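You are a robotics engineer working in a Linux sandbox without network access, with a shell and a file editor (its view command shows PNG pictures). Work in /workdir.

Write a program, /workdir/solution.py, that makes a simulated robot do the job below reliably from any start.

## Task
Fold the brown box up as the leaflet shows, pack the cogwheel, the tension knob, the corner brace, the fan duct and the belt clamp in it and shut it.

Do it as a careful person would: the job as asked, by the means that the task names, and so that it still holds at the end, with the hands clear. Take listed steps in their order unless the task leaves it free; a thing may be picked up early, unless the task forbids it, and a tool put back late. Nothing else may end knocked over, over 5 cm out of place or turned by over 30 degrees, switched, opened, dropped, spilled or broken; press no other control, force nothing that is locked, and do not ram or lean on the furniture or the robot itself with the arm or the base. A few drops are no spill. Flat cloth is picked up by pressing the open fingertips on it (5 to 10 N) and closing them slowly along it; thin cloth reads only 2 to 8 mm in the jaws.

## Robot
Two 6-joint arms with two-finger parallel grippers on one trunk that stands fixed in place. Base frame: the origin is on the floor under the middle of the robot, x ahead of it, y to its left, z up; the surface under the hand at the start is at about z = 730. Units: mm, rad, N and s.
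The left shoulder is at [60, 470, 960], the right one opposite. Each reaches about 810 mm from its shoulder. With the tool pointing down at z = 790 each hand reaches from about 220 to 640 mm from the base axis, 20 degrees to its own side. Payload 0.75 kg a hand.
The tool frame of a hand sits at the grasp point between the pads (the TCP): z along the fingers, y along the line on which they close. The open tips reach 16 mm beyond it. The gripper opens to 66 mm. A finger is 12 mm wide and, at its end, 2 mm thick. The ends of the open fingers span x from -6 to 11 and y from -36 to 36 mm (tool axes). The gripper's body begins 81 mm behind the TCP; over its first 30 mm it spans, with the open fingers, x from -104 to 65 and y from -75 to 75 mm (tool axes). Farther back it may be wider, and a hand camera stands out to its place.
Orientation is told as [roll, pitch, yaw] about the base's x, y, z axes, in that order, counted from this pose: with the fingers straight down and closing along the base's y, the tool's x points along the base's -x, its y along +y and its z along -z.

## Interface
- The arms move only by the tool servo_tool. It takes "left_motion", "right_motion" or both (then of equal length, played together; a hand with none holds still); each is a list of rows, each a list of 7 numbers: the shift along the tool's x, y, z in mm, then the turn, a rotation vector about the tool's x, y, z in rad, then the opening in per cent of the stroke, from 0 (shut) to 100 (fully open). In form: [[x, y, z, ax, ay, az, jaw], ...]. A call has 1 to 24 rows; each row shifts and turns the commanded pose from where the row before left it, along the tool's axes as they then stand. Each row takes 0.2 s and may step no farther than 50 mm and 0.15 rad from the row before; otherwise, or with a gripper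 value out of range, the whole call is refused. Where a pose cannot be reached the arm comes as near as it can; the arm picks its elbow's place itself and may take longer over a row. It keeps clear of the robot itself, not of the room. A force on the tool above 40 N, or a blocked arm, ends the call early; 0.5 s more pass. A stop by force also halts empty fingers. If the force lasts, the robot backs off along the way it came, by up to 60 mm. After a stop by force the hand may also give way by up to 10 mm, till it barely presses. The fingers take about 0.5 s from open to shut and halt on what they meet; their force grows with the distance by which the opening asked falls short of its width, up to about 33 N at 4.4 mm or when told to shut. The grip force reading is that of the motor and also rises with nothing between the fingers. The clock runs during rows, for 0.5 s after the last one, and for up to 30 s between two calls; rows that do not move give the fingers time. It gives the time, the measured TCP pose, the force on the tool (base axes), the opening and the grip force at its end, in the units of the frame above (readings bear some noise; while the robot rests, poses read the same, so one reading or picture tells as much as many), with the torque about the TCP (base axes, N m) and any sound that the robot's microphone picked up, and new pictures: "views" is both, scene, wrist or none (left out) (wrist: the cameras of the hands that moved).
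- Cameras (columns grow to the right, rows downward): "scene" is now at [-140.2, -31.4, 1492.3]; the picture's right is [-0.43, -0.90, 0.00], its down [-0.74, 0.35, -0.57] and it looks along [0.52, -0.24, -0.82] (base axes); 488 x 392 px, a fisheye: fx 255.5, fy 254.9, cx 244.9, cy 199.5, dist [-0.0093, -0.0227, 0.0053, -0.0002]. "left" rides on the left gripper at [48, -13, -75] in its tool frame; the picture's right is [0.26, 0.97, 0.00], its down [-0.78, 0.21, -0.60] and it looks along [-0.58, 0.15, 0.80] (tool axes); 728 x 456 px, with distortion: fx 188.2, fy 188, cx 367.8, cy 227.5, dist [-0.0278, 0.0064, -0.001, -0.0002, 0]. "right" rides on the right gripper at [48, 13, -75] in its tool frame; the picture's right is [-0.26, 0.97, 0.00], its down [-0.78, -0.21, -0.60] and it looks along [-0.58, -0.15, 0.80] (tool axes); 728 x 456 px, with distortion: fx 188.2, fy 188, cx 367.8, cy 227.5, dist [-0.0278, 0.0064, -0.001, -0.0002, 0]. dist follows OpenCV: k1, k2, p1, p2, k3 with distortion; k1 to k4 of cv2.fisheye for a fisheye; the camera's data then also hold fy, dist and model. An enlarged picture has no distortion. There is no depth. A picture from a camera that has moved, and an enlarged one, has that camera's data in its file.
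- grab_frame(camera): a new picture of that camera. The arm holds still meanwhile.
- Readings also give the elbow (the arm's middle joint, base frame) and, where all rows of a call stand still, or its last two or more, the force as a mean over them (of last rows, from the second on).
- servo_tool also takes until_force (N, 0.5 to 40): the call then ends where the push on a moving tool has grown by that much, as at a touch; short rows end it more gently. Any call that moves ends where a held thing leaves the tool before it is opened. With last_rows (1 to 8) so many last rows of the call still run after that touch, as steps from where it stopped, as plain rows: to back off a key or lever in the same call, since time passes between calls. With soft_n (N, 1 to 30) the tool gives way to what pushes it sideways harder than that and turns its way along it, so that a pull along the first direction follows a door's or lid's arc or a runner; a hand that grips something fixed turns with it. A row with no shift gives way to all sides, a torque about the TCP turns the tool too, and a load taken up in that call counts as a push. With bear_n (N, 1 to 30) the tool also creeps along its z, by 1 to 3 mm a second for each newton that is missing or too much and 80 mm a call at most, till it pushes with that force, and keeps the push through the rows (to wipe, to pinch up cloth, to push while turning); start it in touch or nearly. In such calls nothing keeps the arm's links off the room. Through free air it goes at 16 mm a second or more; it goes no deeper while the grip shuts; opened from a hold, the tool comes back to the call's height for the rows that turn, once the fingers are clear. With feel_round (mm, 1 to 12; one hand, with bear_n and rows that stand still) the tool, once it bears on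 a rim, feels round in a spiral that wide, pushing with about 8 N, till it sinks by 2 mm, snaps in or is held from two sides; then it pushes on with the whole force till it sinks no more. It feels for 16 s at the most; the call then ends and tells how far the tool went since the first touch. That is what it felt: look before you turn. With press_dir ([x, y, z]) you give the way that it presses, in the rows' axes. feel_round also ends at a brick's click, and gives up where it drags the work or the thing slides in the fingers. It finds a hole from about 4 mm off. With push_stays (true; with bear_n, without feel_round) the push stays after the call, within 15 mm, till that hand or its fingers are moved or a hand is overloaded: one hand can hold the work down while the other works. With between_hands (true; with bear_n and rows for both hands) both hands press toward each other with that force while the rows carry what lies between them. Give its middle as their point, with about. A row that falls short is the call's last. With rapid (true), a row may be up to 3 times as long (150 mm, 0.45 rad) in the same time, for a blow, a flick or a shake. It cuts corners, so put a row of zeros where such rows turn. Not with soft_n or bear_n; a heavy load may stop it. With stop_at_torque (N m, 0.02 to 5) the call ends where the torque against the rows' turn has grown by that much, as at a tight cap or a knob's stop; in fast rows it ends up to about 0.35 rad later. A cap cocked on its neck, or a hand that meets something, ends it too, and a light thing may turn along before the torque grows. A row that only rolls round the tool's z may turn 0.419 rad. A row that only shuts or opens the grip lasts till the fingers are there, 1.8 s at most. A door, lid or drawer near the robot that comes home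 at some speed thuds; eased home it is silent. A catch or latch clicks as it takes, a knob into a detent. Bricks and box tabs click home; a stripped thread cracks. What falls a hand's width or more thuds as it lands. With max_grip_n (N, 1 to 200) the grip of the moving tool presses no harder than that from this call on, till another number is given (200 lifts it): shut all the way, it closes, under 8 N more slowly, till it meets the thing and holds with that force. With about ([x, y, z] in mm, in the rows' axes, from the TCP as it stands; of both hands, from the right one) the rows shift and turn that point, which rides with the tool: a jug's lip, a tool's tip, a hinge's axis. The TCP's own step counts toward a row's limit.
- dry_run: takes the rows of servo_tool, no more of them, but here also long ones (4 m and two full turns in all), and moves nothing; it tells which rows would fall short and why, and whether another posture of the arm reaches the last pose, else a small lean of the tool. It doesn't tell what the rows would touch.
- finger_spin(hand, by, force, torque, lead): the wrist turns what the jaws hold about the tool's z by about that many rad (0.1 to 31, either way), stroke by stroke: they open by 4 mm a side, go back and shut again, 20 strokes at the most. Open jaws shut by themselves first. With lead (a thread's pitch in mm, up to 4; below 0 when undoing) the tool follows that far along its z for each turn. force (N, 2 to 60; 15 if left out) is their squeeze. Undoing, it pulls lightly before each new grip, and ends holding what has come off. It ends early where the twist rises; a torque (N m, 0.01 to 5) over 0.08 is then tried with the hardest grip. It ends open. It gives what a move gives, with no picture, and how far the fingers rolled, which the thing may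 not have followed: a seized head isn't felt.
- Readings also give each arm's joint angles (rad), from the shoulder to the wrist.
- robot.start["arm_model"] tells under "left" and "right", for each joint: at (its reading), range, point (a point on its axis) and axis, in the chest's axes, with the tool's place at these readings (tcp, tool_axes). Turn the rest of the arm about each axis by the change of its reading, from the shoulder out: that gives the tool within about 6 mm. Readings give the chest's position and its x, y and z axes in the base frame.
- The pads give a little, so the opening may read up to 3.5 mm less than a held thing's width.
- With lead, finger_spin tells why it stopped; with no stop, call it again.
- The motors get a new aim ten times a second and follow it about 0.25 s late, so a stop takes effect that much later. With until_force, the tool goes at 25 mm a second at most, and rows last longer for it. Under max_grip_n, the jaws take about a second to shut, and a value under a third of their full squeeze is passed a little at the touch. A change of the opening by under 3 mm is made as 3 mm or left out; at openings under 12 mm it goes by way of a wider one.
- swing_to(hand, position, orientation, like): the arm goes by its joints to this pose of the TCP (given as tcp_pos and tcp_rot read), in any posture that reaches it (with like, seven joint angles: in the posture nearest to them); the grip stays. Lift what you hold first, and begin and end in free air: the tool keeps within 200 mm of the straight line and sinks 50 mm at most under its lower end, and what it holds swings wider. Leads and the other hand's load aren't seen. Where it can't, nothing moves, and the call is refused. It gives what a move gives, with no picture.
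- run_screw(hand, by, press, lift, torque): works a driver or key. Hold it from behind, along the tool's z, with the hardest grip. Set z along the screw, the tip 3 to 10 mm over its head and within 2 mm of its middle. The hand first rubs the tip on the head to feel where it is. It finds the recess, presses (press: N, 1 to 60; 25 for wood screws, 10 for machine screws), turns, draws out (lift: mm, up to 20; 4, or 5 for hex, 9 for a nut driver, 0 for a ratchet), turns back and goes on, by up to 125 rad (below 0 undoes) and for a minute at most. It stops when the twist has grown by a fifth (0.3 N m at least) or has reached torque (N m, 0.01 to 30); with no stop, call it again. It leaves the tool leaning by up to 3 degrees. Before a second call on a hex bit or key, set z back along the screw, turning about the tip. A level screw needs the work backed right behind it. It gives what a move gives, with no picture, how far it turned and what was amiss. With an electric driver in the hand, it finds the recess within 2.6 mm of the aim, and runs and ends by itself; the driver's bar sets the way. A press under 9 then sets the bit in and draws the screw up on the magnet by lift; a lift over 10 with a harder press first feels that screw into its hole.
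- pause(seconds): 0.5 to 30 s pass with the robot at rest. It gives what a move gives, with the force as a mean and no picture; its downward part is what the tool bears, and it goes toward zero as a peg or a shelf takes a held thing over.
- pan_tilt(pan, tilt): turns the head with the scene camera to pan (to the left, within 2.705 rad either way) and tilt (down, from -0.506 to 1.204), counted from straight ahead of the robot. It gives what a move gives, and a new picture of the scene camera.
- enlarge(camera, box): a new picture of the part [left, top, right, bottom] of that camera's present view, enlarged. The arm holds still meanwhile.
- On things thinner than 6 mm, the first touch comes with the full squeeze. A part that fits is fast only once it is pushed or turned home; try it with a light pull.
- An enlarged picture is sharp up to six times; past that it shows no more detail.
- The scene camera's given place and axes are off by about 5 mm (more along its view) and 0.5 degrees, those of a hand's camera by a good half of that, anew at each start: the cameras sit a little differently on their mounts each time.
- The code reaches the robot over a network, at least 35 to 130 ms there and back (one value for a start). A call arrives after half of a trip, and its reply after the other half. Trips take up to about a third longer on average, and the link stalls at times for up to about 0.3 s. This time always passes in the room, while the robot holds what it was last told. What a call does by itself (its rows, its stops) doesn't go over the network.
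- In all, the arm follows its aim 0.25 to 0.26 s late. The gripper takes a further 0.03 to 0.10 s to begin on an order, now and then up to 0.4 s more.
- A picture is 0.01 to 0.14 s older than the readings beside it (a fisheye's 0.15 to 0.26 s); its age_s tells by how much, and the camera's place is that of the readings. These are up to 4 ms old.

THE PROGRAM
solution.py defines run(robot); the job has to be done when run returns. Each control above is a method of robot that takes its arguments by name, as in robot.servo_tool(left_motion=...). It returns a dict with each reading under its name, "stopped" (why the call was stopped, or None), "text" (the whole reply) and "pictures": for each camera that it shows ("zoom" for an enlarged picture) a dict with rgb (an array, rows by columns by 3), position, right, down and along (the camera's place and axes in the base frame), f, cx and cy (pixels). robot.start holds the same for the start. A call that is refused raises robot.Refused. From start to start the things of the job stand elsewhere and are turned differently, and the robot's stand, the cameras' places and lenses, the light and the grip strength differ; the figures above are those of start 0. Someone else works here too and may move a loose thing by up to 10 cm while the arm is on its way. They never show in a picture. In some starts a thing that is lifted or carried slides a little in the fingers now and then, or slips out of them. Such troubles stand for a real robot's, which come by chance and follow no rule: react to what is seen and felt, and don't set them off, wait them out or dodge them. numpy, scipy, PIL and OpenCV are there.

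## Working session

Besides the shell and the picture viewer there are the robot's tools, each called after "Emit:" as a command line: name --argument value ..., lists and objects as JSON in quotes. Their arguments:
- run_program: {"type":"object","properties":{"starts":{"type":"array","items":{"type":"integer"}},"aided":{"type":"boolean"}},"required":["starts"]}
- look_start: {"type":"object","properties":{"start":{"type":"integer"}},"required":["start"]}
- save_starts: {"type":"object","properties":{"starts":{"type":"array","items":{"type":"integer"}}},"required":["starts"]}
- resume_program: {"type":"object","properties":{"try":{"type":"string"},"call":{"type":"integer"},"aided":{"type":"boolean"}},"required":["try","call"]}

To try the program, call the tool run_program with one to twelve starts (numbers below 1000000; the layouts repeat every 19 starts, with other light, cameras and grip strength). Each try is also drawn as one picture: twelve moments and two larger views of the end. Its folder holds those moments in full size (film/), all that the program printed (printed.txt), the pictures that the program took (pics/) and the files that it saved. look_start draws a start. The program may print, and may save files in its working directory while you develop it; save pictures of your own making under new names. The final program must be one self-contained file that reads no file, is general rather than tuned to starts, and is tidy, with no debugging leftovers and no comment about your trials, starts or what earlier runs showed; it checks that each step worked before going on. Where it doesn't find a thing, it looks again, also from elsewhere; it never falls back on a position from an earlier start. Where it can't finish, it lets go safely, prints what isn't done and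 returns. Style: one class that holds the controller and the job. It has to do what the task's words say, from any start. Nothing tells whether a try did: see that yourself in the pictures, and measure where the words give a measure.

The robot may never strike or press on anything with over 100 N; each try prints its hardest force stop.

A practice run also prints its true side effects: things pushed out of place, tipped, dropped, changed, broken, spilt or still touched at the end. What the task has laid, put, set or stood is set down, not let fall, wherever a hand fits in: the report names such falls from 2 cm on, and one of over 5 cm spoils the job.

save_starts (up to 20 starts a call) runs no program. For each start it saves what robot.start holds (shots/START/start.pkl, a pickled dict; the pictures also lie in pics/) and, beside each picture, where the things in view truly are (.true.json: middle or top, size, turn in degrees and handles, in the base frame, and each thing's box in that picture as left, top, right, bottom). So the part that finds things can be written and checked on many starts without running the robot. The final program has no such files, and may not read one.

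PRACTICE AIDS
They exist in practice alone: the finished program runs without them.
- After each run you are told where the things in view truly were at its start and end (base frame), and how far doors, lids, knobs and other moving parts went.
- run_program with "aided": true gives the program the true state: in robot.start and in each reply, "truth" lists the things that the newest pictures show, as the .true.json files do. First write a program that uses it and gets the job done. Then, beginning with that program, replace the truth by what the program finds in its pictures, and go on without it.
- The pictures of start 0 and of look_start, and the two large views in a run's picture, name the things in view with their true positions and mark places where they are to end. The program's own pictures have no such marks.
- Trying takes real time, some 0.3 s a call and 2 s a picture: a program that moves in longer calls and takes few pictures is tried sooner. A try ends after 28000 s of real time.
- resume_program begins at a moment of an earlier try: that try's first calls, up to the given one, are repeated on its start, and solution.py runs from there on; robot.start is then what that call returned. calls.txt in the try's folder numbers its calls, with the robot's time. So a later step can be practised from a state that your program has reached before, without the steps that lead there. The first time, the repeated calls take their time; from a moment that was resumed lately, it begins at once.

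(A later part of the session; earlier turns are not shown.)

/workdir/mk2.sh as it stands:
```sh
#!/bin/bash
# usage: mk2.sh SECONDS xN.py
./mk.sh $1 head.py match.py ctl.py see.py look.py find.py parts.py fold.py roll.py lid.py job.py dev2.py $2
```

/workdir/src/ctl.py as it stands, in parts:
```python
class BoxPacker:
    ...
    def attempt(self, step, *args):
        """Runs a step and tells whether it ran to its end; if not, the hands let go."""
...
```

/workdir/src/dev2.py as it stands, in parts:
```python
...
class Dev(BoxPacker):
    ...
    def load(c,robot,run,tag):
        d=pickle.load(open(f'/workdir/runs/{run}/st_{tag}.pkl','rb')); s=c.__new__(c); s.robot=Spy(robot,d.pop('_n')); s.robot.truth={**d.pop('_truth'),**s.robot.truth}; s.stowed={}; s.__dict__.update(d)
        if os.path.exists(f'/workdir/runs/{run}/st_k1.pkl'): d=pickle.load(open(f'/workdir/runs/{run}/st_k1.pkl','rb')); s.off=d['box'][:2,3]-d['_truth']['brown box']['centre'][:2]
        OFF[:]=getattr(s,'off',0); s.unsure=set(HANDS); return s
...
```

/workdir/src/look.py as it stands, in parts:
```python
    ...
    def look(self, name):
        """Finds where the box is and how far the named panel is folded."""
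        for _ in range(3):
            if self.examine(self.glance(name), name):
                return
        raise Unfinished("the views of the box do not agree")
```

```bash
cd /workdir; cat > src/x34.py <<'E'
def run(robot):
    global TRACE,CHUNK,ZMAX,FULL
    d=Dev.load(robot,*(('088_start44','501') if robot.start['clock']>1100 else ('084_start30','358'))); d.unsure=set()
    TRACE=('front','top','inner'); CHUNK=999; ZMAX=100; d.attempt(d.roll_front)
    TRACE=False; d.look('inner')
E
./mk2.sh 1500 x34.py; sed -n 501p runs/088_start44/calls.txt
```

```text
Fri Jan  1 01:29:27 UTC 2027
501 1237.7 s enlarge
```

Emit:
resume_program --try "088_start44" --call 501 --aided true

```text
start 44: the program ran to its end; ended at 1301 s after 35 calls; force stops 0; side effects: none; picture: runs/091_start44/film.png
truly, at the start (base frame, mm): brown box middle [434.0, -216.0, 731.0], turned 144.0 degrees; cogwheel middle [492.0, 30.0, 738.0], turned 18.0 degrees; brown box inside top [433.0, -217.0, 733.0], turned 144.0 degrees; tension knob middle [423.0, 24.0, 738.0], turned 28.0 degrees; corner brace middle [307.0, 68.0, 739.0], turned 67.0 degrees; fan duct middle [555.0, 14.0, 738.0], turned 97.0 degrees; belt clamp middle [587.0, 120.0, 738.0], turned 140.0 degrees; brown box right side middle [345.0, -152.0, 731.0], turned to -0.0 degrees (shut 90.0, open 0.0); brown box right back ear middle [285.0, -236.0, 731.0], turned to 0.0 degrees (shut 90.0, open 0.0); hand knob middle [315.0, 260.0, 739.0], turned -90.0 degrees; top bearing middle [375.0, 260.0, 735.0], turned -90.0 degrees; brown box right front ear middle [408.0, -66.0, 731.0], turned to -0.0 degrees (shut 90.0, open 0.0); brown box back wall middle [373.0, -301.0, 731.0], turned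 to -0.0 degrees (shut 90.0, open 0.0); bed spacer middle [440.0, 275.0, 738.0], turned -90.0 degrees; brown box front wall middle [495.0, -131.0, 731.0], turned to -0.0 degrees (shut 90.0, open 0.0); brown box right lid wing middle [232.0, -325.0, 731.0], turned to 0.0 degrees (shut 90.0, open 0.0)
truly, at the end (base frame, mm): brown box middle [329.0, -18.0, 731.0], turned 180.0 degrees; cogwheel middle [520.0, 202.0, 738.0], turned -4.0 degrees; brown box inside top [329.0, -20.0, 733.0], turned 180.0 degrees; tension knob middle [420.0, 221.0, 738.0], turned 118.0 degrees; corner brace middle [321.0, 179.0, 739.0], turned -61.0 degrees; fan duct middle [555.0, 14.0, 738.0], turned 97.0 degrees; belt clamp middle [587.0, 120.0, 738.0], turned 140.0 degrees; brown box wall top middle [329.0, 61.0, 777.0], turned to 81.2 degrees (shut 90.0, open 0.0); brown box inner wall middle [329.0, 57.0, 755.0], turned to 97.8 degrees (shut 90.0, open 0.0); brown box front wall middle [329.0, 64.0, 754.0], turned to 89.4 degrees (shut 90.0, open 0.0); brown box right front ear middle [271.0, 61.0, 755.0], turned to 89.6 degrees (shut 90.0, open 0.0); brown box left side middle [416.0, -18.0, 754.0], turned to 90.4 degrees (shut 90.0, open 0.0); brown box right side middle [242.0, -18.0, 754.0], turned to 88.8 degrees (shut 90.0, open 0.0); brown box left back ear middle [390.0, -96.0, 754.0], turned to 90.4 degrees (shut 90.0, open 0.0); brown box back wall middle [329.0, -122.0, 731.0], turned to 0.0 degrees (shut 90.0, open 0.0); brown box lid middle [329.0, -221.0, 731.0], turned to 0.0 degrees (shut 90.0, open 0.0)
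truly, parts that move: brown box right side turns from 90 (shut) to 0 (open) degrees: -0 at the start, -0 to 89.3 on the way, 88.8 at the end; brown box right back ear turns from 90 (shut) to 0 (open) degrees: 0 at the start, 0 to 91 on the way, 91 at the end; brown box right front ear turns from 90 (shut) to 0 (open) degrees: -0 at the start, -0 to 89.6 on the way, 89.6 at the end; brown box back wall turns from 90 (shut) to 0 (open) degrees: -0 at the start, -0 to 0.2 on the way, 0 at the end; brown box front wall turns from 90 (shut) to 0 (open) degrees: -0 at the start, -0 to 89.9 on the way, 89.4 at the end; brown box right lid wing turns from 90 (shut) to 0 (open) degrees: 0 at the start, 0 to 0 on the way, 0 at the end; brown box inner wall turns from 90 (shut) to 0 (open) degrees: 25.6 at the start, 25.6 to 108.7 on the way, 97.8 at the end; brown box wall top turns from 90 (shut) to 0 (open) degrees: 54.4 at the start, 54.4 to 92.3 on the way, 81.2 at the end
```

```bash
cd /workdir; sed -n '8,$p' runs/091_start44/log.txt | cut -c4-100
```

```text
  511l 93,31|51,40 w44 F11,4  80,80,39
  512l 92,30|49,37 w44 F11,6  80,78,42
  513l 88,27|45,33 w44 F11,7  81,73,52
  514l 89,25|45,31 w44 F-5,7  82,73,54
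  515l 88,24|47,30 w42 F-6,4  82,72,57
  516l 92,14|54,18 w38 F6,3  87,79,68
  517l 91,16|53,20 w38 F6,2  86,80,63
  518l 91,16|53,20 w38 F5,2  86,81,63
  519l 88,17|54,19 w34 F9,4  87,85,62
  520l 83,17|65,18 w18 F9,5  89,90,72
  521l 89,3|56,3 w33 F17,15  88,92,65
  522l 84,7|50,7 w33 F12,-3 (326,-9,0.0) 88,87,62
  523l 83,6|75,6 w8 F-12,-1 (328,-11,0.0) 90,72,109
  524l 83,6|75,6 w8 F-12,17 (327,-11,0.0) 90,73,107
:: 525 ['heard: click, click']
  526l 91,3|70,3 w20 F2,6 (327,-11,1.0) 89,81,98
  527l 97,72|31,72 w66 F1,-6 (327,-18,0.0) 89,81,98
 t1300 inner (328,-18,-0.3) [89,91,86]true[89,81,98]
```

```bash
cd /workdir; wc -l src/*.py | tail -50; cat mk2.sh
```

```text
    40 src/e2.py
    69 src/find.py
    53 src/fit0.py
   152 src/fold.py
   335 src/head.py
   122 src/job.py
    20 src/lev.py
    84 src/lid.py
    51 src/look.py
    85 src/match.py
   181 src/parts.py
   178 src/roll.py
   189 src/see.py
    33 src/vis.py
    19 src/x1.py
     9 src/x10.py
     5 src/x11.py
     9 src/x12.py
     8 src/x13.py
    35 src/x14.py
    17 src/x15.py
    12 src/x16.py
    33 src/x17.py
     5 src/x18.py
    14 src/x19.py
    21 src/x2.py
     8 src/x20.py
     3 src/x21.py
     4 src/x22.py
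     7 src/x23.py
     4 src/x24.py
     2 src/x25.py
    11 src/x26.py
    10 src/x27.py
     6 src/x28.py
     8 src/x29.py
    23 src/x3.py
    10 src/x30.py
    26 src/x31.py
    10 src/x32.py
    22 src/x33.py
     5 src/x34.py
    21 src/x4.py
    18 src/x5.py
    28 src/x6.py
    17 src/x7.py
     7 src/x8.py
     8 src/x9.py
    33 src/y1.py
  2535 total
#!/bin/bash
# usage: mk2.sh SECONDS xN.py
./mk.sh $1 head.py match.py ctl.py see.py look.py find.py parts.py fold.py roll.py lid.py job.py dev2.py $2
```

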